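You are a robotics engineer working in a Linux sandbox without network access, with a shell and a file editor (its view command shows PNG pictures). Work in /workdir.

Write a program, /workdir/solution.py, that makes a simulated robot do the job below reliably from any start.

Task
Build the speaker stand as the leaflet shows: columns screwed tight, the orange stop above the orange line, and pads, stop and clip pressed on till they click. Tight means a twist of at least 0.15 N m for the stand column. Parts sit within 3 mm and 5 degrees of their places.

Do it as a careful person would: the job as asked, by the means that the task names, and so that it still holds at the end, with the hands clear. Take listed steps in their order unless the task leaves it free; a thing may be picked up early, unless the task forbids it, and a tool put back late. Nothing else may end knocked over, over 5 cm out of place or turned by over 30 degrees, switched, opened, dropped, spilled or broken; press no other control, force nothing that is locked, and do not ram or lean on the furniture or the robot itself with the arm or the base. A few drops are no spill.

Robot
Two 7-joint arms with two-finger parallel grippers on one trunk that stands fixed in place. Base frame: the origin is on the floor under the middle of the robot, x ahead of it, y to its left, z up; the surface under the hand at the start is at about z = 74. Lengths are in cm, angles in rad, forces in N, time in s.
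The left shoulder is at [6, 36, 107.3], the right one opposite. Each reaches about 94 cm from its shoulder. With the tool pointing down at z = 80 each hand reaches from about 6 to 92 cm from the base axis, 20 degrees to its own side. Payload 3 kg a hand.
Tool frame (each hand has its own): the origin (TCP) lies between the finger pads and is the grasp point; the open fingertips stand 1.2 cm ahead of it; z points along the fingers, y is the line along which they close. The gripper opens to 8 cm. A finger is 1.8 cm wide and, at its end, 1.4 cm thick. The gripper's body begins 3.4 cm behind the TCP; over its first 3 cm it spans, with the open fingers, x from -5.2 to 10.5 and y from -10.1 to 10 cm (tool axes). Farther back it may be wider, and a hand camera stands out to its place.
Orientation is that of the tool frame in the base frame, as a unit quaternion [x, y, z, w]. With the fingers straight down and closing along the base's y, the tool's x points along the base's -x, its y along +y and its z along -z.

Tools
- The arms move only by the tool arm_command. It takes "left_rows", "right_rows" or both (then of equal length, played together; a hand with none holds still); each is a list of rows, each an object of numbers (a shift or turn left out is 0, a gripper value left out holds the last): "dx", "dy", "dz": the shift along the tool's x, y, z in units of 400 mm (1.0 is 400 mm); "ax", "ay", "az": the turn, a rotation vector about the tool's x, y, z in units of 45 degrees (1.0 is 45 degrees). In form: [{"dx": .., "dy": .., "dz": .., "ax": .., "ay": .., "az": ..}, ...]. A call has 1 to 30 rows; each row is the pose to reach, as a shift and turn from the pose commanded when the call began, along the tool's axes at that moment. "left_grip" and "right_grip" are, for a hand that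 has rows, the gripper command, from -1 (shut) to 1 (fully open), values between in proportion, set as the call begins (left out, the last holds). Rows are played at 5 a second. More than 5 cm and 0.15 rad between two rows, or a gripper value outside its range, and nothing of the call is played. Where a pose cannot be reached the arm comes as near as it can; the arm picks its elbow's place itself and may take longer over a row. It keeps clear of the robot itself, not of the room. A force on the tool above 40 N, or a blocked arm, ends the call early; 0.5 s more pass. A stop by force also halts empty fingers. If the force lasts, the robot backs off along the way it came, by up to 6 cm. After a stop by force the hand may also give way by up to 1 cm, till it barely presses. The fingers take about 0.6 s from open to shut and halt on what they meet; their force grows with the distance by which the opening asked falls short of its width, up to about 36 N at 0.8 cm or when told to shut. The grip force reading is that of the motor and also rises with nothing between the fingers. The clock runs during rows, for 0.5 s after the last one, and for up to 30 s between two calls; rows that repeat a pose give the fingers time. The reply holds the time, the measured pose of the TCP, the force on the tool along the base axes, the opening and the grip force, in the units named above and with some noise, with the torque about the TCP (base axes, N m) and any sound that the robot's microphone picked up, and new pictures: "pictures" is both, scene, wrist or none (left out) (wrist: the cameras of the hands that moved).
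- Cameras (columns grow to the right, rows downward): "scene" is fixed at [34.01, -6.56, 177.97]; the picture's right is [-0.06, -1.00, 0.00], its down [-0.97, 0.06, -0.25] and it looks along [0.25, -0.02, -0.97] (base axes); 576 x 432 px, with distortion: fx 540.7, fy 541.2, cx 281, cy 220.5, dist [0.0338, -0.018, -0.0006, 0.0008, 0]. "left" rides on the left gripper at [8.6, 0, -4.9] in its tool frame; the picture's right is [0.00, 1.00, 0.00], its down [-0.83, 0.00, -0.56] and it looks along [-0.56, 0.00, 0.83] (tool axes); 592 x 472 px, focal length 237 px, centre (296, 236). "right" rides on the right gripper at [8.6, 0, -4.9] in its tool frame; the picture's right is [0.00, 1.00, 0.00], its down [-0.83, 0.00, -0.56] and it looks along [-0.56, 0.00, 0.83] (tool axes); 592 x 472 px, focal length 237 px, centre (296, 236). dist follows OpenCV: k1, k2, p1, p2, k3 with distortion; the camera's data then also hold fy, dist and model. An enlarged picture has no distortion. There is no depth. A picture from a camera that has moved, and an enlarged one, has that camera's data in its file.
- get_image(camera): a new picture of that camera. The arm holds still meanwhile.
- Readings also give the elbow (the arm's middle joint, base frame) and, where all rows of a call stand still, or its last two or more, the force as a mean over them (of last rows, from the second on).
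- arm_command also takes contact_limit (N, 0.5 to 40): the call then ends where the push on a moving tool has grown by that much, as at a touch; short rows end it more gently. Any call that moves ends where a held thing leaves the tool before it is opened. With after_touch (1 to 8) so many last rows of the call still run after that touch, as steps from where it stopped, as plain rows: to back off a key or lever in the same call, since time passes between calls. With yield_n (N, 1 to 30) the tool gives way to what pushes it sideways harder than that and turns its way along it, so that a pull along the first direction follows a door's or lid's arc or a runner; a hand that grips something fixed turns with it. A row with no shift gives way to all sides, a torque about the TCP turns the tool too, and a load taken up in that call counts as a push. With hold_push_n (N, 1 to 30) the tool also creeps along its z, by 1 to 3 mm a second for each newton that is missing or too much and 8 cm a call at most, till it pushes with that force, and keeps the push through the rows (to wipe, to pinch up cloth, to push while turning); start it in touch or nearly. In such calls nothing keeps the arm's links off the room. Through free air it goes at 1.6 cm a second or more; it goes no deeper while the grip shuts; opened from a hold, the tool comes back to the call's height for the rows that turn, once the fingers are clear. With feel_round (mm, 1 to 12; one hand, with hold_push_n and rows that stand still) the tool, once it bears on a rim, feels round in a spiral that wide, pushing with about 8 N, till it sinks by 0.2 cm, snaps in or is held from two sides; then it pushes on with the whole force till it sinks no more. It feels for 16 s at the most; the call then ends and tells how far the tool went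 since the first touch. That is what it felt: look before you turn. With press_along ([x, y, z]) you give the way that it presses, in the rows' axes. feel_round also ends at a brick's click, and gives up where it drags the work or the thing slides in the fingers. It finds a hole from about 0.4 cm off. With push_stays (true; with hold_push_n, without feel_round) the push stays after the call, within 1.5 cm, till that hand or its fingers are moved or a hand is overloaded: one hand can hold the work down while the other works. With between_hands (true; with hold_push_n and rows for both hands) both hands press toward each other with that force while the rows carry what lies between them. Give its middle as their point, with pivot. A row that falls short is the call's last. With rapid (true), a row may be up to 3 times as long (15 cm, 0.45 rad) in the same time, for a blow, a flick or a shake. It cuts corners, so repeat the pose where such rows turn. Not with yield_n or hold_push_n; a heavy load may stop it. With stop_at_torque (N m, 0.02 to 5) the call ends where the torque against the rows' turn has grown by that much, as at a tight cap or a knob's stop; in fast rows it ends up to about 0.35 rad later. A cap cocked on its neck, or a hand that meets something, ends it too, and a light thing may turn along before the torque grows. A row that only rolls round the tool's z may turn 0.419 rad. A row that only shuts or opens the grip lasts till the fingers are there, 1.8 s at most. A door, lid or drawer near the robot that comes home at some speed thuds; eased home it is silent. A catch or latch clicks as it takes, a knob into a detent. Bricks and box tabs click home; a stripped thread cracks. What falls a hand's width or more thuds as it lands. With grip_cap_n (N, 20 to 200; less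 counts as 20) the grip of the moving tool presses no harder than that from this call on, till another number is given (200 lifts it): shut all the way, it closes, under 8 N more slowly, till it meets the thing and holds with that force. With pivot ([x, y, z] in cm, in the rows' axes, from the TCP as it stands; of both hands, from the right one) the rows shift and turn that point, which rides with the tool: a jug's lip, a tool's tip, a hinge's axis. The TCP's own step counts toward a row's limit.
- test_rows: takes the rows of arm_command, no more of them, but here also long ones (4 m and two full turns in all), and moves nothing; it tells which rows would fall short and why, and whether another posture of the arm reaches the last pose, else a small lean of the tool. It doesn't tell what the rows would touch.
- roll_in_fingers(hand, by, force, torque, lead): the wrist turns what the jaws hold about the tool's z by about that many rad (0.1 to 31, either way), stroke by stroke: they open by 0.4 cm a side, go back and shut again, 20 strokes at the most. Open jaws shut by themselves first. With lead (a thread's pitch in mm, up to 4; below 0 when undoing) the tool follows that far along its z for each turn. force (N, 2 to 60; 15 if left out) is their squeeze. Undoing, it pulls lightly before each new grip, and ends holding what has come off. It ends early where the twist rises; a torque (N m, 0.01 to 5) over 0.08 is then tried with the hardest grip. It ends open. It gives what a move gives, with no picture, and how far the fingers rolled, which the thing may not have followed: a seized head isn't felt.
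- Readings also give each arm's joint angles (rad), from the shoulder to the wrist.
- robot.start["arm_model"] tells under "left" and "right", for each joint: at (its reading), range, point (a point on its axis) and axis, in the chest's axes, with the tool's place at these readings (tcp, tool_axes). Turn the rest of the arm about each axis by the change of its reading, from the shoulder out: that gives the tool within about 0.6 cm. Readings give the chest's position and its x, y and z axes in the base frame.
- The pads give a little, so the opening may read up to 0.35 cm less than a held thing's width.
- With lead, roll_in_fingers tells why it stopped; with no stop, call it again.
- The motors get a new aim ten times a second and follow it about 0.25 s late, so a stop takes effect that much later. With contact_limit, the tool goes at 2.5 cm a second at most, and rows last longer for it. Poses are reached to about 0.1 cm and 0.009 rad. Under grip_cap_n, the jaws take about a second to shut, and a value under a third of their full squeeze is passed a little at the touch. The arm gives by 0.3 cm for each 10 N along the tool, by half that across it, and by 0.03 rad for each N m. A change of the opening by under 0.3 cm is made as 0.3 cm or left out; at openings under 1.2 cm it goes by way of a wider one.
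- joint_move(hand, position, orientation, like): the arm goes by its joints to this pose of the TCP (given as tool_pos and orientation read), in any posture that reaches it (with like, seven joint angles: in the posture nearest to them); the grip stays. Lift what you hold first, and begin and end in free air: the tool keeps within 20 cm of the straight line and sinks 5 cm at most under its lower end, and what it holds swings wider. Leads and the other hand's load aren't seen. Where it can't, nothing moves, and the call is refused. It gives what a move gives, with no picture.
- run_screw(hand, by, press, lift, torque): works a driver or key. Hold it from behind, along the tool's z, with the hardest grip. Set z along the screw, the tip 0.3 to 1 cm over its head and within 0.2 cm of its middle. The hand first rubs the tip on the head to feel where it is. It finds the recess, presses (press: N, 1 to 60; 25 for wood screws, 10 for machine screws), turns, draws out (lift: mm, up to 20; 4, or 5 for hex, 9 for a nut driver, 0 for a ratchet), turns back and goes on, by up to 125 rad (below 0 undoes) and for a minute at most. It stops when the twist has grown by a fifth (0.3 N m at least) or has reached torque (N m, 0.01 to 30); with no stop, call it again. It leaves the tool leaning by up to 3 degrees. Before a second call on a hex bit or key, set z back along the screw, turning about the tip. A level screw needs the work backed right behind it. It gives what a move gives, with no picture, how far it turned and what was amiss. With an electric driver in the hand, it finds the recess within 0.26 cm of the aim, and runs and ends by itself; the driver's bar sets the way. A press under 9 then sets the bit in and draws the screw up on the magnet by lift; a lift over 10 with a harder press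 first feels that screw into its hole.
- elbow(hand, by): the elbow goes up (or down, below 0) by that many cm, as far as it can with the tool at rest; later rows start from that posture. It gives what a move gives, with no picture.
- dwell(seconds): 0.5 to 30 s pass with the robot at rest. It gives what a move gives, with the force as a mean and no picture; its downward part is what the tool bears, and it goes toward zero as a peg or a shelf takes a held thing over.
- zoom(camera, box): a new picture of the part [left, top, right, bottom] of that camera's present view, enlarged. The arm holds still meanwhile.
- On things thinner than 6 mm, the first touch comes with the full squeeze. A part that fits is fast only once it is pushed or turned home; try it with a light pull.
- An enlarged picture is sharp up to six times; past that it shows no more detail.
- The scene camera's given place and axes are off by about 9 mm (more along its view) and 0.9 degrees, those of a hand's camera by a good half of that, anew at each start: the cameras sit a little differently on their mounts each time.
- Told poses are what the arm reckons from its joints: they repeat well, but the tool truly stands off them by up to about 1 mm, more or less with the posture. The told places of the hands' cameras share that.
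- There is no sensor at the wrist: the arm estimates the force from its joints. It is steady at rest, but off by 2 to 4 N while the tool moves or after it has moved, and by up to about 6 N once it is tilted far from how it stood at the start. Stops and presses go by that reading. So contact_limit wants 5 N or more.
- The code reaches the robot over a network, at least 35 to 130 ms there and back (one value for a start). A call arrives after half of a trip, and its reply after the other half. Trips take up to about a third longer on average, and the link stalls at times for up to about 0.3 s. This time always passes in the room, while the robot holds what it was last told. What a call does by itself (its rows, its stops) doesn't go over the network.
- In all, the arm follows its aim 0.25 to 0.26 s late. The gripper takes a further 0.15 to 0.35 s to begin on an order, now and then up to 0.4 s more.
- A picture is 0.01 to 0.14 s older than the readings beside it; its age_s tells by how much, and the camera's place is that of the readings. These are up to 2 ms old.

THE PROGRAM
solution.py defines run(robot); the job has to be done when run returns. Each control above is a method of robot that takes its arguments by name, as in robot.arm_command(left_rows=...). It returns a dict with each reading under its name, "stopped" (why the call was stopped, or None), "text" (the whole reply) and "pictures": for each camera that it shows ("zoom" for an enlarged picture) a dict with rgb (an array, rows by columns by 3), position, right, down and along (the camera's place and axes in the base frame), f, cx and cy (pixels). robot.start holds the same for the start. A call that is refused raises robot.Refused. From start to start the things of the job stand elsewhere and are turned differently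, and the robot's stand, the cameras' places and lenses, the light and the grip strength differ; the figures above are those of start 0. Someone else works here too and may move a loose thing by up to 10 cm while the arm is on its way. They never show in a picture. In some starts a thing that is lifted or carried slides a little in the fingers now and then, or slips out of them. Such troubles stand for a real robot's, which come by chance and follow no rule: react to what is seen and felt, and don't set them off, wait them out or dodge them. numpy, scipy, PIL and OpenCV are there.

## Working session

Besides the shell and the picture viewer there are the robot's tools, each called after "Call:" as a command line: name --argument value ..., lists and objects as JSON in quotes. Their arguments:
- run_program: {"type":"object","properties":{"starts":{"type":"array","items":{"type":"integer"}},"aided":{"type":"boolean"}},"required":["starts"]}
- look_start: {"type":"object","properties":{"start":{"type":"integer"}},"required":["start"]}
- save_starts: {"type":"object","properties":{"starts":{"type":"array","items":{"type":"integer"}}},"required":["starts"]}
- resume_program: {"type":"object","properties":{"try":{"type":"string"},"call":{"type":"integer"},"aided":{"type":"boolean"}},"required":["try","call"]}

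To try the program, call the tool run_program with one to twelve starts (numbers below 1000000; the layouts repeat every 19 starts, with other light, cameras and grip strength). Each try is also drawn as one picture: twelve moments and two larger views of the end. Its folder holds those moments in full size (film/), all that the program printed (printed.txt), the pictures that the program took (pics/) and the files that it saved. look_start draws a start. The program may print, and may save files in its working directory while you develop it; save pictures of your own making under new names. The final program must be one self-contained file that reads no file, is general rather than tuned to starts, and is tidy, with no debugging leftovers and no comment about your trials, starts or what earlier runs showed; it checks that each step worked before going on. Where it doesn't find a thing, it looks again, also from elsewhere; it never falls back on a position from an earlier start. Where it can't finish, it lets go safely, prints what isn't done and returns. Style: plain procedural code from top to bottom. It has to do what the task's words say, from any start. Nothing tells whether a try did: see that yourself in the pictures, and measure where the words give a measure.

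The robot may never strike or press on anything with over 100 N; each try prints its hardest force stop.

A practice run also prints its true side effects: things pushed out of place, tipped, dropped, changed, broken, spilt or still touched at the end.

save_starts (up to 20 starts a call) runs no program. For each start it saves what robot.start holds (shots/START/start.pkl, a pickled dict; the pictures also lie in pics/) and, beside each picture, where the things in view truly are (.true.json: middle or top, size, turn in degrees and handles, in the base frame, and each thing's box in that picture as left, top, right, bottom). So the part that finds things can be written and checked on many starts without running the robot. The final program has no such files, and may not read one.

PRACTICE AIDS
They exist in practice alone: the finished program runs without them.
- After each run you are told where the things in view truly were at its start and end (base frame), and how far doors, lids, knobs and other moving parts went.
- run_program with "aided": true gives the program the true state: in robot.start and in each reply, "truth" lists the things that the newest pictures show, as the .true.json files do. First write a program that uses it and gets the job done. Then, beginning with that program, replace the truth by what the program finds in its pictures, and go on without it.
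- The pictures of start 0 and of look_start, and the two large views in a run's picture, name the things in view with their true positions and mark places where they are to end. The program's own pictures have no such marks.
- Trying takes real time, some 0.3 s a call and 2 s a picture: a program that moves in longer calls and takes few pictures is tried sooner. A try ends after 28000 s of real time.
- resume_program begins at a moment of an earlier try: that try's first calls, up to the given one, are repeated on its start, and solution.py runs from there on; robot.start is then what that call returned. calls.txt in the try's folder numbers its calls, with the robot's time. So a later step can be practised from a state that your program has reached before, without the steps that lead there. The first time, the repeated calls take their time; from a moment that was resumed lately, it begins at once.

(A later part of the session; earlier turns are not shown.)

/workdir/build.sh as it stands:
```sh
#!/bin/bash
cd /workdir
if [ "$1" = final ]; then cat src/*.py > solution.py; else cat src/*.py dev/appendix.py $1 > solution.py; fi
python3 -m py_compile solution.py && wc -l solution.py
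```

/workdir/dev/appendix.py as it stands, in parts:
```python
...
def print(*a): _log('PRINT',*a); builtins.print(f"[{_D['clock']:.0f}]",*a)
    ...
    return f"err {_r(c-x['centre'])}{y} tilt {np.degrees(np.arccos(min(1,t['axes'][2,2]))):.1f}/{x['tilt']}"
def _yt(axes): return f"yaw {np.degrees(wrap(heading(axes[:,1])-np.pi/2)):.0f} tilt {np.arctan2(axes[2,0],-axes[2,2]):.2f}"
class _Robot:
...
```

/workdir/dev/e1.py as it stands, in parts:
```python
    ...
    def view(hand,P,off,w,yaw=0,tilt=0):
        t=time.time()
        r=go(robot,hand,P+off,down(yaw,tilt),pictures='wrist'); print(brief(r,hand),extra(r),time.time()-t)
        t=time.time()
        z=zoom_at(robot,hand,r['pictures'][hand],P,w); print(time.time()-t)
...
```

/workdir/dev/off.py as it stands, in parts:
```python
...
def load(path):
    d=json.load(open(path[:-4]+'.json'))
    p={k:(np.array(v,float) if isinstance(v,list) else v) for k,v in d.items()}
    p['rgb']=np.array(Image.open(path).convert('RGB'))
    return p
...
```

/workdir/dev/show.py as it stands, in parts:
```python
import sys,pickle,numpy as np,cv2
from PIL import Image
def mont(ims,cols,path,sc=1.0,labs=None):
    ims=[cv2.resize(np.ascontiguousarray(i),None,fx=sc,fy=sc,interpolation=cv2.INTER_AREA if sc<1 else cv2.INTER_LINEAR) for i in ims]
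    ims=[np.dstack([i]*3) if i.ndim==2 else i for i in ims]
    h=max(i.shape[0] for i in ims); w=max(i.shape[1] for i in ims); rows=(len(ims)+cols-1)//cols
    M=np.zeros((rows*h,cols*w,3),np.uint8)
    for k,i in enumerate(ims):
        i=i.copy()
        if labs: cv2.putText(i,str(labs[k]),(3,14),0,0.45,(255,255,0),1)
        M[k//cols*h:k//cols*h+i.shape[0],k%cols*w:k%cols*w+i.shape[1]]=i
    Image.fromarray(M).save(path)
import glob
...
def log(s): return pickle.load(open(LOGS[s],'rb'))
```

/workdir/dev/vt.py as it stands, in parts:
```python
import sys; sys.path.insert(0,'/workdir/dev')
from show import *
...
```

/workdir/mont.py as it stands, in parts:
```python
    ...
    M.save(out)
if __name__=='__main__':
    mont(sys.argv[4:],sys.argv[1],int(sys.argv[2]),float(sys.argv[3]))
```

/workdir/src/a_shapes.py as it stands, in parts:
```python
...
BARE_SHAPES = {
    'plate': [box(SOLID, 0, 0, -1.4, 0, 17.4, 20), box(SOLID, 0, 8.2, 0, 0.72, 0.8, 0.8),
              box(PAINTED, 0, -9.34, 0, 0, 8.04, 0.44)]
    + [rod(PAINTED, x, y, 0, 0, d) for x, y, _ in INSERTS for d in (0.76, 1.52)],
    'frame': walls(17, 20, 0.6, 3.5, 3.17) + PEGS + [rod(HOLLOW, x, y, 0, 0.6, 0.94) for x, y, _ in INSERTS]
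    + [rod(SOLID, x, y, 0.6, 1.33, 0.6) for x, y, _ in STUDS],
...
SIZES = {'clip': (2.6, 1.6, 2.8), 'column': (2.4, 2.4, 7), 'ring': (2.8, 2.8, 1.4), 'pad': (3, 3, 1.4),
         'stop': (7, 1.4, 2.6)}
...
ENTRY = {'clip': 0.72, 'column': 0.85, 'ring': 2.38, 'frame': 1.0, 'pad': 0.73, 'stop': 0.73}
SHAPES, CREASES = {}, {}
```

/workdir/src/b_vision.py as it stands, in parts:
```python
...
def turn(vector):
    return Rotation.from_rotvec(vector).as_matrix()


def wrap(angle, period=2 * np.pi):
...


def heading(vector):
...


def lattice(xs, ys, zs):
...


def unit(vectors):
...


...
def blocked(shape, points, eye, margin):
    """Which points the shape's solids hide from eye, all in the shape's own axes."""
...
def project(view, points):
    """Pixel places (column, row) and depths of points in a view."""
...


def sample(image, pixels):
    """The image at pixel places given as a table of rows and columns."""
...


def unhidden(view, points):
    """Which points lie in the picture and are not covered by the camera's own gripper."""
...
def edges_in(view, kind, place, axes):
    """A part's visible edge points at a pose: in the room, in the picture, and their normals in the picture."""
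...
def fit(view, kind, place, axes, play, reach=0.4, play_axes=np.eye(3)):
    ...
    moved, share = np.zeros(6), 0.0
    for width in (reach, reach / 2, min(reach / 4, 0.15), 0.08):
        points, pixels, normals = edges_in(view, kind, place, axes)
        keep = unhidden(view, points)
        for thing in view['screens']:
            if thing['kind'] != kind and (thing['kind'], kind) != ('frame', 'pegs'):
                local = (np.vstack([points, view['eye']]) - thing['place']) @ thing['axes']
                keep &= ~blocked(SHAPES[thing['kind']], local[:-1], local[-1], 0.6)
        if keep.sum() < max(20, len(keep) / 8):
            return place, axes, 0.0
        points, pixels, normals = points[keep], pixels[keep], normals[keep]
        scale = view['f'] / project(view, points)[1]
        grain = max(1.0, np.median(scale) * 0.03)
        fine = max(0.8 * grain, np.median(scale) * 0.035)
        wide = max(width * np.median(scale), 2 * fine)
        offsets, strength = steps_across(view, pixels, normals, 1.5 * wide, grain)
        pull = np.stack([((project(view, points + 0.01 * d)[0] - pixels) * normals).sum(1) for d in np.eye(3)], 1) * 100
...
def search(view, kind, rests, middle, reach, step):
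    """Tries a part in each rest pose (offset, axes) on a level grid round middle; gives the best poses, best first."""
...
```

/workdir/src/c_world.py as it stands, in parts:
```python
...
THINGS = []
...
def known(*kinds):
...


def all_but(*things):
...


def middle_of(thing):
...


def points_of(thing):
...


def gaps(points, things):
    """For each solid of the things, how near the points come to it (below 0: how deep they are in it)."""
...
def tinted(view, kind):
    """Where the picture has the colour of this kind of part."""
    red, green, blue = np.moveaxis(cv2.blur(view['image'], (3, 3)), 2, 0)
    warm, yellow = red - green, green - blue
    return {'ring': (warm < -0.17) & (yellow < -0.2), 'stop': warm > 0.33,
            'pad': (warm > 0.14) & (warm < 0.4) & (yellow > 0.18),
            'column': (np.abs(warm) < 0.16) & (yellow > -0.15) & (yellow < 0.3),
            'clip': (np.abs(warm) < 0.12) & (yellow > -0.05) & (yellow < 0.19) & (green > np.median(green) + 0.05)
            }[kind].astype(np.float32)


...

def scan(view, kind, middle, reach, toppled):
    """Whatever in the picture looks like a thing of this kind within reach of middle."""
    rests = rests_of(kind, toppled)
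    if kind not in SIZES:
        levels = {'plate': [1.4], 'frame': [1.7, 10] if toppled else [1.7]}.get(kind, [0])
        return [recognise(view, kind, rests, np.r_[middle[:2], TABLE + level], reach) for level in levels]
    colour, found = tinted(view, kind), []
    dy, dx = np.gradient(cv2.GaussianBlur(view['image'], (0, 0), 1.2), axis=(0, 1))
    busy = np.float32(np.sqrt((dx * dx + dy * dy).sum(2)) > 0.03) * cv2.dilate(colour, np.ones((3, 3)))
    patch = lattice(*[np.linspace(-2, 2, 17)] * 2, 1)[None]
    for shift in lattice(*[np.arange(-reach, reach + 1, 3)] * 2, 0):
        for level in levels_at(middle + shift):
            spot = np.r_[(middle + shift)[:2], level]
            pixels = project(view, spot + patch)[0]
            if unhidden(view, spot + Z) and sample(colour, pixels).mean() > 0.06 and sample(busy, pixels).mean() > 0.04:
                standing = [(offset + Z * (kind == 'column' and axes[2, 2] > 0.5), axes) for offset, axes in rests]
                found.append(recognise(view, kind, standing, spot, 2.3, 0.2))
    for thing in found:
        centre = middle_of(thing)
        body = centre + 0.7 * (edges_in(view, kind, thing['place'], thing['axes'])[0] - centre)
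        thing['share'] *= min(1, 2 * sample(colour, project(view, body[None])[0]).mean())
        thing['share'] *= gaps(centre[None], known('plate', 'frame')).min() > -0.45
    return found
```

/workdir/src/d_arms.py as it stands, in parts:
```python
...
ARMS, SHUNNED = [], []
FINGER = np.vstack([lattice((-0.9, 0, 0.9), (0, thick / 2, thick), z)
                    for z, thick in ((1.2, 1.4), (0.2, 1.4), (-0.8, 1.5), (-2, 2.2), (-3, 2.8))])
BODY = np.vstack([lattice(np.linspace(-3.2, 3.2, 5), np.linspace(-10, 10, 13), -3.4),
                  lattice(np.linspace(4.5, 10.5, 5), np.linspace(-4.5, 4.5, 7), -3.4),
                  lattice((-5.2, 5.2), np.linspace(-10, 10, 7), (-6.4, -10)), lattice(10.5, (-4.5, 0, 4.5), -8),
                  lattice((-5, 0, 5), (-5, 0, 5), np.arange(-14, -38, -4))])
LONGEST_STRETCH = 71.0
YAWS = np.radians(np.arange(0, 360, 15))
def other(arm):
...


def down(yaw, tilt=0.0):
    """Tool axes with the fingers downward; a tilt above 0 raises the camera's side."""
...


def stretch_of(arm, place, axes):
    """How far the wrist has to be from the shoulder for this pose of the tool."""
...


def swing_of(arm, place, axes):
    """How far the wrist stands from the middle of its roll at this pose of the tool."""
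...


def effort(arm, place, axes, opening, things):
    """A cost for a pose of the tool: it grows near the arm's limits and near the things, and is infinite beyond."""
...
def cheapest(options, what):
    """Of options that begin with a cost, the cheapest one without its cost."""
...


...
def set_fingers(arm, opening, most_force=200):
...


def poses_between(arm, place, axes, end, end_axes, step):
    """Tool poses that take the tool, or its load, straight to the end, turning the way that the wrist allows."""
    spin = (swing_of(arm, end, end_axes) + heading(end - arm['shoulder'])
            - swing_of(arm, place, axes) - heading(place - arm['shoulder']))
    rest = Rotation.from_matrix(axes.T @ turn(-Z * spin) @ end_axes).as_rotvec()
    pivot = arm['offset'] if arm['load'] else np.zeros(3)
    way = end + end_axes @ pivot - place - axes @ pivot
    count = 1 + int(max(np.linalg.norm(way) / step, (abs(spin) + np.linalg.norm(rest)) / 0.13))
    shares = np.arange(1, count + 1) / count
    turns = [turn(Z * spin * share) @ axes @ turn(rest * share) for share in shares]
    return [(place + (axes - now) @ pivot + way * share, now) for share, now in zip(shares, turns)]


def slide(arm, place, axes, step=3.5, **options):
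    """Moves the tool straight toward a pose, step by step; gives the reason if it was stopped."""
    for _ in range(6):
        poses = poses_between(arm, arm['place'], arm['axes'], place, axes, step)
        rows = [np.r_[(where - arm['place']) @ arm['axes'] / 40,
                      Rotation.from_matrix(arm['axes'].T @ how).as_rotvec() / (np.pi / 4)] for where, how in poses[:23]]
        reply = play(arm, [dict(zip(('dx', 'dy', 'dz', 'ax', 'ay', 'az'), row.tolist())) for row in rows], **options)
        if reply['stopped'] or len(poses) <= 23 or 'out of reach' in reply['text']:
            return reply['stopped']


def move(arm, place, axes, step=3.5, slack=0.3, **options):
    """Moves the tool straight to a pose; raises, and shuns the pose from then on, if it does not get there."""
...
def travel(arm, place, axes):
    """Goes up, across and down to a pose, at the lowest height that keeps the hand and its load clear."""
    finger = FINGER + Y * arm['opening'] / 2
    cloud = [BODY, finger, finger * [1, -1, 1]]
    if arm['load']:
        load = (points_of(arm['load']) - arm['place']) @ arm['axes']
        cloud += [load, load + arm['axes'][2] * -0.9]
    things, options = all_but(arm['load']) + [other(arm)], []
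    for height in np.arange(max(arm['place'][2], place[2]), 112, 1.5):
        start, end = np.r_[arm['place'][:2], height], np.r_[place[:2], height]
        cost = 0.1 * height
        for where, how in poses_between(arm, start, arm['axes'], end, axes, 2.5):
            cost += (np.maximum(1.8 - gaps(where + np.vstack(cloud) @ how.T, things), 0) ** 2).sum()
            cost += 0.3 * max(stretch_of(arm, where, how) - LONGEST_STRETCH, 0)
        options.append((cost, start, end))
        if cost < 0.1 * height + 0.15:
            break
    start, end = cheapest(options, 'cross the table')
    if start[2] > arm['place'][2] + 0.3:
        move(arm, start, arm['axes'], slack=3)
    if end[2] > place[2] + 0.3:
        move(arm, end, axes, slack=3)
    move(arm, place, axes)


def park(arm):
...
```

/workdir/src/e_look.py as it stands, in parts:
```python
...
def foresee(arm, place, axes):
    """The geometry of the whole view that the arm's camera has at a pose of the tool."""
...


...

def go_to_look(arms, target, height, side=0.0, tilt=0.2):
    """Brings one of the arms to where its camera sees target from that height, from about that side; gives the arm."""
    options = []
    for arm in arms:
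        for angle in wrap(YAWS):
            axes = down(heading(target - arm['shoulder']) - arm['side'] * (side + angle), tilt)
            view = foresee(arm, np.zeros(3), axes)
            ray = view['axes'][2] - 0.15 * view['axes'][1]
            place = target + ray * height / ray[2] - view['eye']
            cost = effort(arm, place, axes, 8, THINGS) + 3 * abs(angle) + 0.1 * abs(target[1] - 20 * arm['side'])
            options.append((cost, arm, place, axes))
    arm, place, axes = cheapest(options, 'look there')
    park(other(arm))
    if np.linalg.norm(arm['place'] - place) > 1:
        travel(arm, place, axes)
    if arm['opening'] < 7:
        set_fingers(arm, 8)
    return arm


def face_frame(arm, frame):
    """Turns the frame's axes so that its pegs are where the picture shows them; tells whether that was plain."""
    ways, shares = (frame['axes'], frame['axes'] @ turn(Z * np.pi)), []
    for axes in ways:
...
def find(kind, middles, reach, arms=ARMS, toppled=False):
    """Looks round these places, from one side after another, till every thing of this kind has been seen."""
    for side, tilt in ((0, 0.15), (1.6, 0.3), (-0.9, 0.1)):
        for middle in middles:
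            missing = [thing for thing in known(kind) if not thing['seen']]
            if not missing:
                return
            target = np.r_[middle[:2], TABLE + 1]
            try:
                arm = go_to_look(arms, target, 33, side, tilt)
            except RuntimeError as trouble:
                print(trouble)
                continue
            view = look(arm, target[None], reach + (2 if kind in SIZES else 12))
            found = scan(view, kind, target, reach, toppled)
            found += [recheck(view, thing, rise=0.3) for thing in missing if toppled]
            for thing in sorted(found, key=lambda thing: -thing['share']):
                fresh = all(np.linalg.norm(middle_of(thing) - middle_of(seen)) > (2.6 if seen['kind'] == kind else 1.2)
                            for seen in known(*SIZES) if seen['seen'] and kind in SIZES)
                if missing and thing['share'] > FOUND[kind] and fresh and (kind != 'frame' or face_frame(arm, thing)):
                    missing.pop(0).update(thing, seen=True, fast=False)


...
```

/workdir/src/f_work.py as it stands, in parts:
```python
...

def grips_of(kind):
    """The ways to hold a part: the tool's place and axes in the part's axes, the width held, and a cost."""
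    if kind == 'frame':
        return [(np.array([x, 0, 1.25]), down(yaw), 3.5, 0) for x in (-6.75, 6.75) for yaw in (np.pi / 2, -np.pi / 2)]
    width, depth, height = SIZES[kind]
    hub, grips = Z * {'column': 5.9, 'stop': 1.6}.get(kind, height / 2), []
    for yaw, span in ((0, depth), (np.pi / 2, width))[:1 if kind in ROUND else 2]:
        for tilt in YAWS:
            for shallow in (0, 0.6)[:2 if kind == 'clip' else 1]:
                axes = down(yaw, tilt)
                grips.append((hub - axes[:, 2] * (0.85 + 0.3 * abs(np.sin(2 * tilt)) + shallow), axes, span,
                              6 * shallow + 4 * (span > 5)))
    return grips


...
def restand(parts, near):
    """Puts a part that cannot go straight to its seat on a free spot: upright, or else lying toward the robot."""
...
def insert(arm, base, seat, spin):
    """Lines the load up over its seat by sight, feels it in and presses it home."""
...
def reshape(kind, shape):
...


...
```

```bash
cd /workdir; cat > dev/ol.py <<'E'
"""offline helpers: load the program's functions and a run's saved views"""
import sys,glob,pickle,time; sys.path.insert(0,'/workdir/dev')
from show import mont
for _f in sorted(glob.glob('/workdir/src/*.py')): exec(compile(open(_f).read(),_f,'exec'))
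for _k,_s in BARE_SHAPES.items(): reshape(_k,_s)
def views(run): return pickle.load(open(glob.glob(f'/workdir/runs/{run}')[0]+'/views.pkl','rb'))
def use(v):
    for k,s in v['shapes'].items():
        if len(SHAPES[k])!=len(s): reshape(k,s)
    THINGS[:]=[dict(t) for t in v['world']]
    ARMS[:]=[dict(kind='hand',name=n,side=s,load=None,place=np.array([40.,50*s,100]),axes=down(0),opening=8,shoulder=np.array([6,36*s,107.3])) for n,s in (('left',1),('right',-1))]
    rgb=cv2.imdecode(v['jpg'],1)
    return dict(v,rgb=rgb,image=np.log(rgb.astype(np.float32)+25))
def draw(view,t,img,col=(0,255,0),sc=1):
    P,px,n=edges_in(view,t['kind'],t['place'],t['axes']); ok=unhidden(view,P)
    for s in view['screens']:
        if s['kind']!=t['kind'] and (s['kind'],t['kind'])!=('frame','pegs') and len(P):
            l=(np.vstack([P,view['eye']])-s['place'])@s['axes']; ok&=~blocked(SHAPES[s['kind']],l[:-1],l[-1],0.6)
    for (u,v),o in zip(px,ok):
        if abs(u)<3000 and abs(v)<3000: cv2.circle(img,(int(((u+0.5)*sc-0.5)*16),int(((v+0.5)*sc-0.5)*16)),18 if o else 8,col if o else (255,0,255),-1,cv2.LINE_AA,4)
def sheet(items,name,cols=3,sc=1.0):
    ims=[];labs=[];C={}
    for run,i in items:
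        if run not in C: C[run]=views(run)
        v=use(C[run][i]); im=v['rgb'].copy()
        for t in (v['things'] if v['tag']=='scan' else v['things'][:1]): draw(v,t,im)
        ims.append(im); labs.append(f"{run} v{i} {v['tag']} "+' '.join(f"{t['kind']} {t['share'] or 0:.2f}" for t in v['things'][:1]))
    mont(ims,cols,f'/workdir/pics/{name}.png',sc,labs)
def yt(axes): return f"yaw {np.degrees(wrap(heading(axes[:,1])-np.pi/2)):.0f} tilt {np.arctan2(axes[2,0],-axes[2,2]):.2f}"
if __name__=='__main__':
    items=[];run=None
    for a in sys.argv[4:]:
        if '_' in a: run=a
        else: items.append((run,int(a)))
    sheet(items,sys.argv[1],int(sys.argv[2]),float(sys.argv[3]))
E
cat > dev/q.py <<'E'
from ol import *
v=use(views('013_start2')[12]); L,R=ARMS
for p,y,t in (([64.64,-12.17,89.67],-19,.23),([63.71,-11.84,94.35],-26,.25),([64.05,-12.05,89.72],-26,.25)): print(stretch_of(L,np.array(p),down(np.radians(y),t)))
c=known('clip')[0]; print(c)
for t in THINGS:
    if t['seen']: print(t['kind'],t['place'].round(1),np.degrees(heading(t['axes'][:,0])).round())
for at,g,w,cost in grips_of('clip'):
  for sp in (np.eye(3),turn(Z*np.pi)):
    A=c['axes']@sp; p=c['place']+A@at; a=A@g
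    if abs(a[2,1])<0.12 and a[2,2]<-0.8:
        f=FINGER+Y*(w+1.3)/2
        print(p.round(1),yt(a),w,round(stretch_of(R,p,a),1),round(swing_of(R,p,a),2),[(t['kind'],gaps(p+P@a.T,[t]).min().round(2)) for P in (np.vstack([f,f*[1,-1,1]]),BODY) for t in all_but(c) if gaps(p+P@a.T,[t]).min()<0.5])
E
cd dev; python3 q.py; python3 ol.py a 3 1 013_start2 7 8 5 013_start9 7 8 1
```

```text
71.87009571070821
71.99982551550585
71.94999115264268
{'kind': 'clip', 'place': array([ 76.56312901, -50.67549372,  75.21105607]), 'axes': array([[ 3.81044104e-01, -1.61648641e-03, -9.24555449e-01],
       [-9.24556832e-01, -4.13961827e-04, -3.81043951e-01],
       [ 2.33221705e-04,  9.99998608e-01, -1.65227127e-03]]), 'seen': True, 'fast': False, 'share': np.float64(0.6684471050710727)}
plate [ 65.8 -11.2  75.4] 103.0
frame [ 59.1 -48.5  75.7] -165.0
ring [62.  17.5 74.5] 0.0
ring [61.9 23.5 74.5] 0.0
ring [62.1 11.5 74.5] 0.0
ring [62.2  5.5 74.5] 0.0
pad [53.1 11.4 74.5] 0.0
pad [53.2  5.4 74.5] -0.0
pad [53.  23.4 74.5] -0.0
pad [53.  17.3 74.5] -0.0
stop [ 76.3 -35.6  74.4] 88.0
clip [ 76.6 -50.7  75.2] -68.0
column tray [62.1 14.5 74.1] -89.0
frame tray [ 64.8 -40.5  74. ] -91.0
leaflet [81.7 -7.8 74. ] -89.0
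basket [ 87.4 -67.9  74.1] -90.0
[ 74.8 -51.4  76.2] yaw 22 tilt -0.53 2.6 56.5 -0.17 [('frame tray', np.float64(-0.15)), ('basket', np.float64(-0.11)), ('frame', np.float64(-0.29)), ('frame tray', np.float64(0.01)), ('basket', np.float64(-0.12))]
[ 74.5 -51.5  76.7] yaw 22 tilt -0.53 2.6 56.1 -0.17 [('frame tray', np.float64(-0.2)), ('basket', np.float64(-0.1)), ('frame', np.float64(-0.27)), ('frame tray', np.float64(-0.03)), ('basket', np.float64(0.01))]
[ 75.  -51.3  76.2] yaw 22 tilt -0.26 2.6 59.2 -0.18 [('frame tray', np.float64(-0.18)), ('basket', np.float64(0.07)), ('basket', np.float64(-0.18))]
[ 74.9 -51.4  76.8] yaw 22 tilt -0.26 2.6 58.9 -0.17 [('frame tray', np.float64(-0.04)), ('basket', np.float64(0.01)), ('basket', np.float64(-0.12))]
[ 75.3 -51.2  76.1] yaw 22 tilt -0.00 2.6 63.0 -0.18 [('frame tray', np.float64(-0.22)), ('basket', np.float64(0.46)), ('basket', np.float64(-0.04))]
[ 75.3 -51.2  76.7] yaw 22 tilt -0.00 2.6 62.9 -0.18 [('frame tray', np.float64(0.04)), ('basket', np.float64(0.46)), ('basket', np.float64(-0.04))]
[ 75.5 -51.1  76.2] yaw 22 tilt 0.26 2.6 67.6 -0.18 [('frame tray', np.float64(-0.16)), ('basket', np.float64(-0.19))]
[ 75.6 -51.1  76.8] yaw 22 tilt 0.26 2.6 67.7 -0.18 [('frame tray', np.float64(-0.05)), ('basket', np.float64(-0.12))]
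[ 75.8 -51.   76.2] yaw 22 tilt 0.52 2.6 72.8 -0.18 [('frame tray', np.float64(-0.2)), ('basket', np.float64(-0.11))]
[ 76.1 -50.9  76.7] yaw 22 tilt 0.52 2.6 73.0 -0.19 [('frame tray', np.float64(-0.07)), ('basket', np.float64(0.01))]
[ 75.8 -51.   76.2] yaw -158 tilt -0.52 2.6 72.8 2.96 [('frame tray', np.float64(-0.2)), ('basket', np.float64(-0.11))]
[ 76.1 -50.9  76.7] yaw -158 tilt -0.52 2.6 73.0 2.96 [('frame tray', np.float64(-0.07)), ('basket', np.float64(0.01))]
[ 75.5 -51.1  76.2] yaw -158 tilt -0.26 2.6 67.6 2.96 [('frame tray', np.float64(-0.16)), ('basket', np.float64(-0.18))]
[ 75.6 -51.1  76.8] yaw -158 tilt -0.26 2.6 67.7 2.96 [('frame tray', np.float64(-0.05)), ('basket', np.float64(-0.12))]
[ 75.3 -51.2  76.1] yaw -158 tilt 0.00 2.6 63.0 2.96 [('frame tray', np.float64(-0.22)), ('basket', np.float64(0.46)), ('basket', np.float64(-0.04))]
[ 75.3 -51.2  76.7] yaw -158 tilt 0.00 2.6 62.9 2.96 [('frame tray', np.float64(0.04)), ('basket', np.float64(0.46)), ('basket', np.float64(-0.04))]
[ 75.  -51.3  76.2] yaw -158 tilt 0.26 2.6 59.2 2.97 [('frame tray', np.float64(-0.18)), ('basket', np.float64(0.07)), ('basket', np.float64(-0.18))]
[ 74.9 -51.4  76.8] yaw -158 tilt 0.26 2.6 58.9 2.97 [('frame tray', np.float64(-0.04)), ('basket', np.float64(0.01)), ('basket', np.float64(-0.12))]
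[ 74.8 -51.4  76.2] yaw -158 tilt 0.53 2.6 56.5 2.97 [('frame tray', np.float64(-0.15)), ('basket', np.float64(-0.11)), ('basket', np.float64(-0.12))]
[ 74.5 -51.5  76.7] yaw -158 tilt 0.53 2.6 56.1 2.97 [('frame tray', np.float64(-0.2)), ('basket', np.float64(-0.1)), ('basket', np.float64(0.01))]
```

View /workdir/pics/a.png

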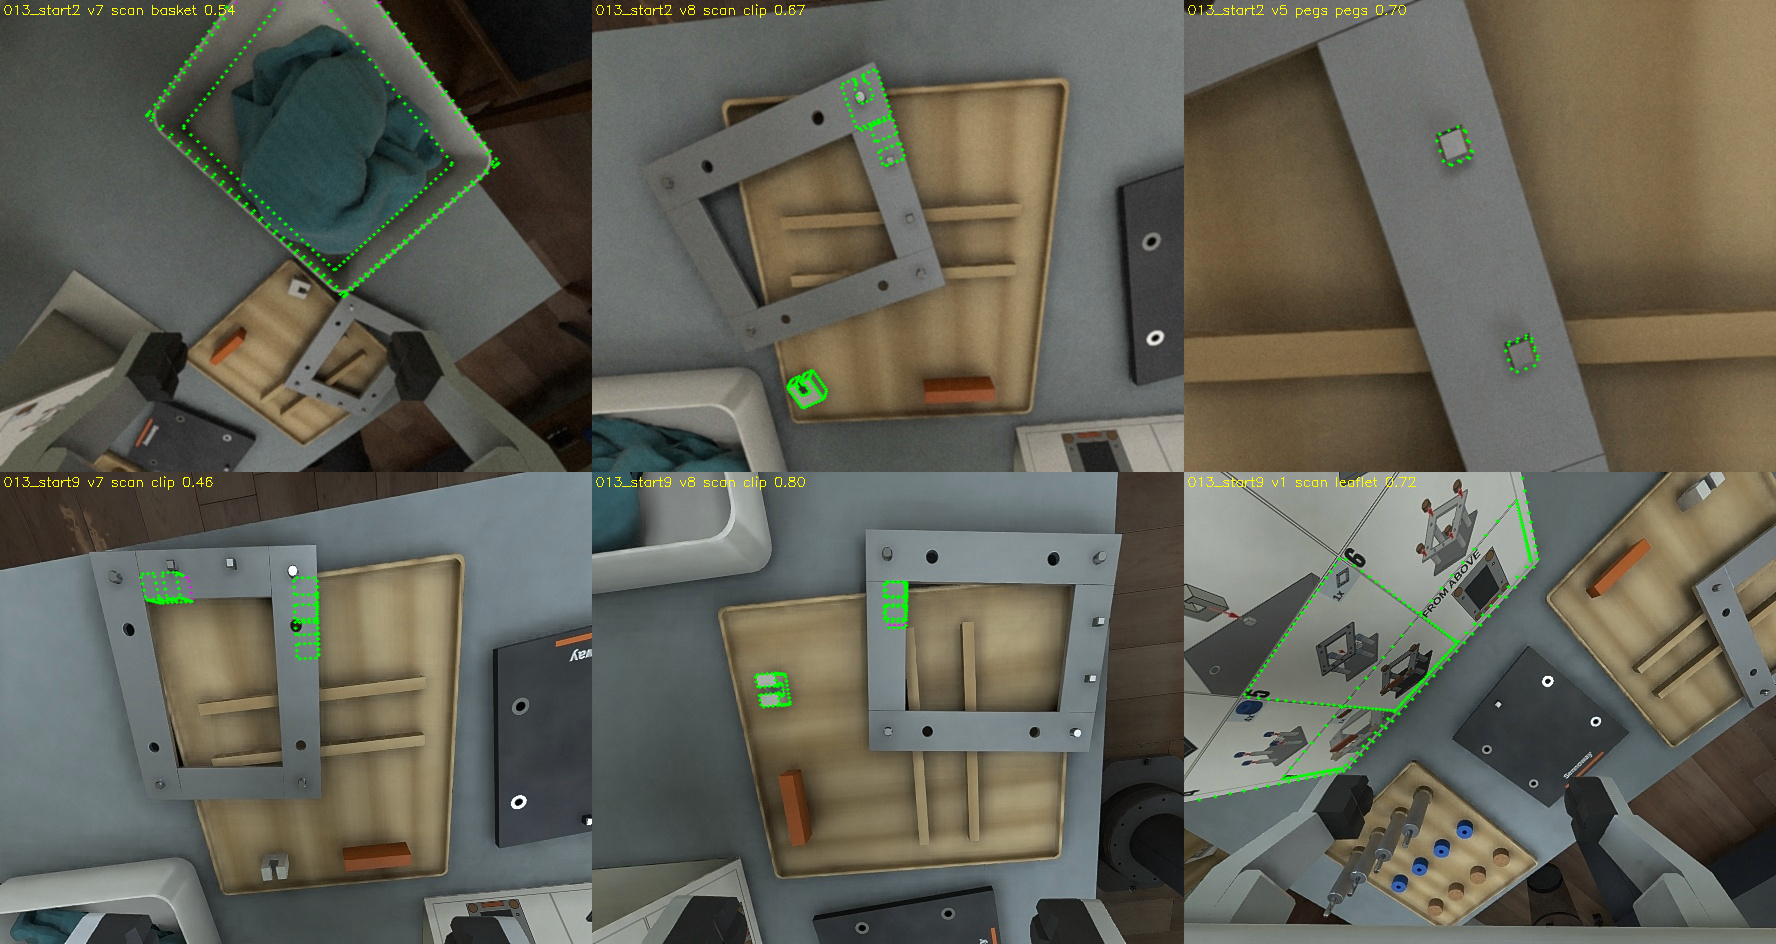

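```bash
cd /workdir; cat > dev/ed.py <<'E'
import glob
def rep(old,new,count=1):
    hits=[f for f in sorted(glob.glob('/workdir/src/*.py')) if old in open(f).read()]
    assert len(hits)==1 and (count==0 or open(hits[0]).read().count(old)==count),(hits,old[:70])
    s=open(hits[0]).read(); open(hits[0],'w').write(s.replace(old,new))
def func(name,new):
    import re
    hits=[f for f in sorted(glob.glob('/workdir/src/*.py')) if f'\ndef {name}(' in open(f).read()]
    assert len(hits)==1,(name,hits)
    s=open(hits[0]).read(); i=s.index(f'\ndef {name}(')+1; m=re.search(r'\n\n\n(?=\S)',s[i:]); j=i+m.start() if m else len(s.rstrip('\n'))
    open(hits[0],'w').write(s[:i]+new.strip('\n')+s[j:] if new.strip() else s[:i]+s[j:].lstrip('\n'))
E
cat > dev/p1.py <<'E'
from ed import *
rep("""(yellow > -0.05) & (yellow < 0.19) & (green > np.median(green) + 0.05)
""","""(yellow > -0.12) & (yellow < 0.2) & (green > 4)
""")
rep("""    for thing in found:
        centre = middle_of(thing)
        body = centre + 0.7 * (edges_in(view, kind, thing['place'], thing['axes'])[0] - centre)
        thing['share'] *= min(1, 2 * sample(colour, project(view, body[None])[0]).mean())
        thing['share'] *= gaps(centre[None], known('plate', 'frame')).min() > -0.45
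    return found
""","""    return [dict(thing, share=thing['share'] * distinctness(view, thing, colour)) for thing in found
            if thing['share'] > 0.3 and gaps(middle_of(thing)[None], known('plate', 'frame')).min() > -0.45]
""")
rep("def scan(view",'''def distinctness(view, thing, colour):
    """From 0 to 1, how well a small part has its own colour and stands out from what is round it."""
    pixels, depth = project(view, points_of(thing))
    body = cv2.fillConvexPoly(np.zeros(colour.shape, np.uint8), cv2.convexHull(pixels.astype(np.int32)), 1)
    away = cv2.distanceTransform(1 - body, cv2.DIST_L2, 3) * depth.mean() / view['f']
    around = view['image'][(away > 0.2) & (away < 0.8)] - np.median(view['image'][body > 0], axis=0)
    differs = (np.linalg.norm(around - around.mean(1, keepdims=True) * 0.6, axis=1) > 0.07).mean()
    return min(1, 2 * colour[body > 0].mean()) * min(1, differs / 0.8)


def scan(view''')
rep("max(20, len(keep) / 8)","max(20, len(keep) / (2.5 if kind in SIZES else 8))")
rep("LONGEST_STRETCH = 71.0","LONGEST_STRETCH = 71.3")
func('poses_between','''
def poses_between(arm, place, axes, end, end_axes, step):
    """Tool poses that take the tool, or its load, straight to the end, as far as the wrist and the reach allow."""
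    spin = (swing_of(arm, end, end_axes) + heading(end - arm['shoulder'])
            - swing_of(arm, place, axes) - heading(place - arm['shoulder']))
    rest = Rotation.from_matrix(axes.T @ turn(-Z * spin) @ end_axes).as_rotvec()
    pivot = arm['offset'] if arm['load'] else np.zeros(3)
    way, poses = end + end_axes @ pivot - place - axes @ pivot, []
    count = 1 + int(max(np.linalg.norm(way) / step, (abs(spin) + np.linalg.norm(rest)) / 0.13))
    for share in np.arange(1, count + 1) / count:
        how = turn(Z * spin * share) @ axes @ turn(rest * share)
        where = place + (axes - how) @ pivot + way * share
        beyond = max(stretch_of(arm, where, how) - LONGEST_STRETCH - 0.3, 0)
        poses.append((where - 1.1 * beyond * unit((where - arm['shoulder']) * [1, 1, 0]), how))
    return poses
''')
rep("step=3.5","step=3.0",2)
rep("""            cost += 0.3 * max(stretch_of(arm, where, how) - LONGEST_STRETCH, 0)
""","")
rep("""        move(arm, start, arm['axes'], slack=3)""","""        move(arm, start, arm['axes'], slack=5)""")
rep("""        move(arm, end, axes, slack=3)""","""        move(arm, end, axes, slack=5)""")
func('go_to_look','''
def go_to_look(arms, target, height, side=0.0, tilt=0.2):
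    """Brings one of the arms to where its camera sees target from that height, from about that side; gives the arm."""
    area, options = target + lattice(*[np.linspace(-0.45, 0.45, 5) * height] * 2, 0), []
    for arm in arms:
        outward = unit((target - arm['shoulder']) * [1, 1, 0])
        for angle, lower, back in lattice(wrap(YAWS), (0, 0.25, 0.5), (0, 5, 10, 15)):
            axes = down(heading(outward) - arm['side'] * (side + angle), tilt - lower)
            view = foresee(arm, np.zeros(3), axes)
            ray = view['axes'][2] - 0.15 * view['axes'][1]
            place = target + ray * height / ray[2] - view['eye'] - back * outward
            cost = effort(arm, place, axes, 8, THINGS) + 4 * abs(angle) + 14 * lower + 0.4 * back
            if cost < np.inf:
                cost += 20 * np.mean(~unhidden(dict(foresee(arm, place, axes), opening=8), area))
                options.append((cost + 0.1 * abs(target[1] - 20 * arm['side']), arm, place, axes))
    arm, place, axes = cheapest(options, 'look there')
    park(other(arm))
    if np.linalg.norm(arm['place'] - place) > 3 or np.trace(arm['axes'].T @ axes) < 2.98:
        travel(arm, place, axes)
    if arm['opening'] < 7:
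        set_fingers(arm, 8)
    return arm
''')
rep("for side, tilt in ((0, 0.15), (1.6, 0.3), (-0.9, 0.1)):","for side, tilt in ((0, 0.15 if kind in ENTRY else -0.1), (1.6, 0.3), (-0.9, 0.1)):")
func('grips_of','''
def grips_of(kind):
    """The ways to hold a part: the tool's place and axes in the part's axes, the width held, and a cost."""
    if kind == 'frame':
        return [(np.array([x, 0, 1.25]), down(yaw), 3.5, 0) for x in (-6.75, 6.75) for yaw in (np.pi / 2, -np.pi / 2)]
    hub, grips = Z * {'column': 5.9, 'stop': 1.6}.get(kind, SIZES[kind][2] / 2), []
    for across in (0 * Z, Z * np.pi / 2, X * np.pi / 2)[:{'clip': 3, 'stop': 2}.get(kind, 1)]:
        for axes in (turn(across) @ down(0, tilt) for tilt in YAWS):
            width, depth = np.abs(axes[:, 1]) @ SIZES[kind], 0.85 + 0.6 * np.prod(np.sort(np.abs(axes[:, 2]))[1:])
            for shallow in (0, 0.6) if kind == 'clip' else (0,):
                grips.append((hub - axes[:, 2] * (depth + shallow), axes, width, 6 * shallow + 4 * (width > 5)))
    return grips
''')
E
cd dev; python3 p1.py; cat > q.py <<'E'
from ol import *
for run,idx in (('013_start2',(6,8,10,11,12)),('013_start9',(6,7,8))):
    V=views(run)
    for i in idx:
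        v=use(V[i]); t0=time.time(); r=scan(v,*v['args']); top=[]
        for t in sorted(r,key=lambda t:-t['share']):
            if all(np.linalg.norm(middle_of(t)-middle_of(o))>1 for o in top): top.append(t)
        print(run,i,v['args'][0],round(time.time()-t0,1),[(round(float(t['share']),2),t['place'].round().tolist()) for t in top[:6]])
v=use(views('013_start2')[12]); L,R=ARMS
def pick(arm,part,spin,at,grip,w): print(arm['name'],yt(part['axes']@spin@grip),w); global G; G=grip
def set_down(arm,p,a): print(p,yt(a@G),a[:,2])
t0=time.time(); restand(known('clip'),known('plate')[0]['place']); print(time.time()-t0)
E
python3 q.py
```

```text
013_start2 6 stop 1.0 [(0.82, [76.0, -36.0, 74.0]), (0.46, [78.0, -36.0, 74.0]), (0.45, [76.0, -34.0, 74.0]), (0.44, [75.0, -36.0, 74.0]), (0.26, [78.0, -39.0, 74.0])]
013_start2 8 clip 14.0 [(0.68, [77.0, -51.0, 75.0]), (0.48, [49.0, -40.0, 74.0]), (0.46, [50.0, -40.0, 74.0]), (0.42, [64.0, -38.0, 74.0]), (0.41, [82.0, -29.0, 74.0]), (0.4, [57.0, -54.0, 76.0])]
013_start2 10 ring 0.4 [(0.85, [62.0, 23.0, 74.0]), (0.85, [62.0, 17.0, 74.0]), (0.82, [62.0, 11.0, 74.0]), (0.8, [62.0, 5.0, 74.0])]
013_start2 11 pad 0.4 [(0.8, [53.0, 11.0, 74.0]), (0.75, [53.0, 5.0, 74.0]), (0.72, [53.0, 23.0, 74.0]), (0.62, [53.0, 17.0, 74.0])]
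013_start2 12 column 3.7 [(0.8, [72.0, 12.0, 75.0]), (0.78, [72.0, 6.0, 75.0]), (0.78, [71.0, 24.0, 75.0]), (0.75, [72.0, 18.0, 75.0]), (0.43, [70.0, 7.0, 75.0]), (0.4, [70.0, 12.0, 75.0])]
013_start9 6 stop 0.9 [(0.86, [80.0, -41.0, 74.0]), (0.5, [80.0, -43.0, 74.0]), (0.45, [80.0, -39.0, 74.0]), (0.39, [78.0, -41.0, 74.0])]
013_start9 7 clip 16.0 [(0.72, [80.0, -52.0, 74.0]), (0.5, [83.0, -52.0, 75.0]), (0.45, [62.0, -44.0, 74.0]), (0.42, [68.0, -46.0, 76.0]), (0.4, [81.0, -53.0, 74.0]), (0.37, [67.0, -49.0, 77.0])]
013_start9 8 clip 15.3 [(0.79, [80.0, -52.0, 74.0]), (0.61, [67.0, -57.0, 76.0]), (0.57, [66.0, -57.0, 74.0]), (0.48, [67.0, -50.0, 77.0]), (0.46, [81.0, -52.0, 74.0]), (0.45, [71.0, -59.0, 74.0])]Traceback (most recent call last):
  File "/workdir/dev/q.py", line 12, in <module>
    t0=time.time(); restand(known('clip'),known('plate')[0]['place']); print(time.time()-t0)
                    ~~~~~~~^^^^^^^^^^^^^^^^^^^^^^^^^^^^^^^^^^^^^^^^^^
  File "/workdir/src/f_work.py", line 102, in restand
    pick(arm, part, spin, *grip)
    ~~~~^^^^^^^^^^^^^^^^^^^^^^^^
  File "/workdir/src/f_work.py", line 44, in pick
    travel(arm, part['place'] + part['axes'] @ at + 6 * Z, part['axes'] @ grip)
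    ~~~~~~^^^^^^^^^^^^^^^^^^^^^^^^^^^^^^^^^^^^^^^^^^^^^^^^^^^^^^^^^^^^^^^^^^^^^
  File "/workdir/src/d_arms.py", line 152, in travel
    move(arm, end, axes, slack=5)
    ~~~~^^^^^^^^^^^^^^^^^^^^^^^^^
  File "/workdir/src/d_arms.py", line 118, in move
    stopped = slide(arm, place, axes, step, **options)
  File "/workdir/src/d_arms.py", line 110, in slide
    reply = play(arm, [dict(zip(('dx', 'dy', 'dz', 'ax', 'ay', 'az'), row.tolist())) for row in rows], **options)
  File "/workdir/src/d_arms.py", line 79, in play
    reply = arm['robot'].arm_command(**{arm['name'] + '_rows': rows}, **options)
            ~~~^^^^^^^^^
KeyError: 'robot'
```

```bash
cd /workdir/dev; cat > p2.py <<'E'
from ed import *
rep("min(1, differs / 0.8)","np.clip((differs - 0.4) / 0.4, 0, 1)")
E
python3 p2.py; cat > q.py <<'E'
import ol
from ol import *
for run,idx in (('013_start2',(8,12)),('013_start9',(7,8))):
    V=views(run)
    for i in idx:
        v=use(V[i]); t0=time.time(); r=scan(v,*v['args']); top=[]
        for t in sorted(r,key=lambda t:-t['share']):
            if all(np.linalg.norm(middle_of(t)-middle_of(o))>1 for o in top): top.append(t)
        print(run,i,v['args'][0],round(time.time()-t0,1),[(round(float(t['share']),2),round(float(distinctness(v,t,tinted(v,t['kind']))),2),t['place'].round().tolist()) for t in top[:5]])
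v=use(views('013_start2')[12]); L,R=ARMS
def pick(arm,part,spin,at,grip,w): print(arm['name'],yt(part['axes']@spin@grip),w); global G; G=grip
def set_down(arm,p,a): print(p,yt(a@G),a[:,2])
ol.pick=pick; ol.set_down=set_down
t0=time.time(); restand(known('clip'),known('plate')[0]['place']); print(time.time()-t0)
E
python3 q.py; cd ..; cat > dev/limit1.py <<'E'
_mount=mount
def mount(kind,base,seat):
    if kind!='clip' and len(known('column'))<4: raise LookupError('dev limit')
    _mount(kind,base,seat)
E
./build.sh dev/limit1.py
```

```text
013_start2 8 clip 13.7 [(0.68, 1.0, [77.0, -51.0, 75.0]), (0.48, 1.0, [49.0, -40.0, 74.0]), (0.46, 1.0, [50.0, -40.0, 74.0]), (0.41, 1.0, [82.0, -29.0, 74.0]), (0.4, 1.0, [57.0, -54.0, 76.0])]
013_start2 12 column 3.1 [(0.8, 1.0, [72.0, 12.0, 75.0]), (0.78, 1.0, [72.0, 6.0, 75.0]), (0.78, 1.0, [71.0, 24.0, 75.0]), (0.75, 1.0, [72.0, 18.0, 75.0]), (0.43, 1.0, [70.0, 7.0, 75.0])]
013_start9 7 clip 14.5 [(0.72, 1.0, [80.0, -52.0, 74.0]), (0.5, 1.0, [83.0, -52.0, 75.0]), (0.45, 1.0, [62.0, -44.0, 74.0]), (0.4, 1.0, [81.0, -53.0, 74.0]), (0.37, 0.92, [67.0, -49.0, 77.0])]
013_start9 8 clip 14.9 [(0.79, 1.0, [80.0, -52.0, 74.0]), (0.61, 1.0, [67.0, -57.0, 76.0]), (0.57, 1.0, [66.0, -57.0, 74.0]), (0.48, 1.0, [67.0, -50.0, 77.0]), (0.45, 1.0, [71.0, -59.0, 74.0])]
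right yaw 112 tilt 0.52 2.8000000000000003
[ 67.24956951 -11.22757019  76.17122761] yaw 90 tilt 0.52 [-1.00000000e+00  2.22044605e-16  2.22044605e-16]
0.2946445941925049
1187 solution.py
```

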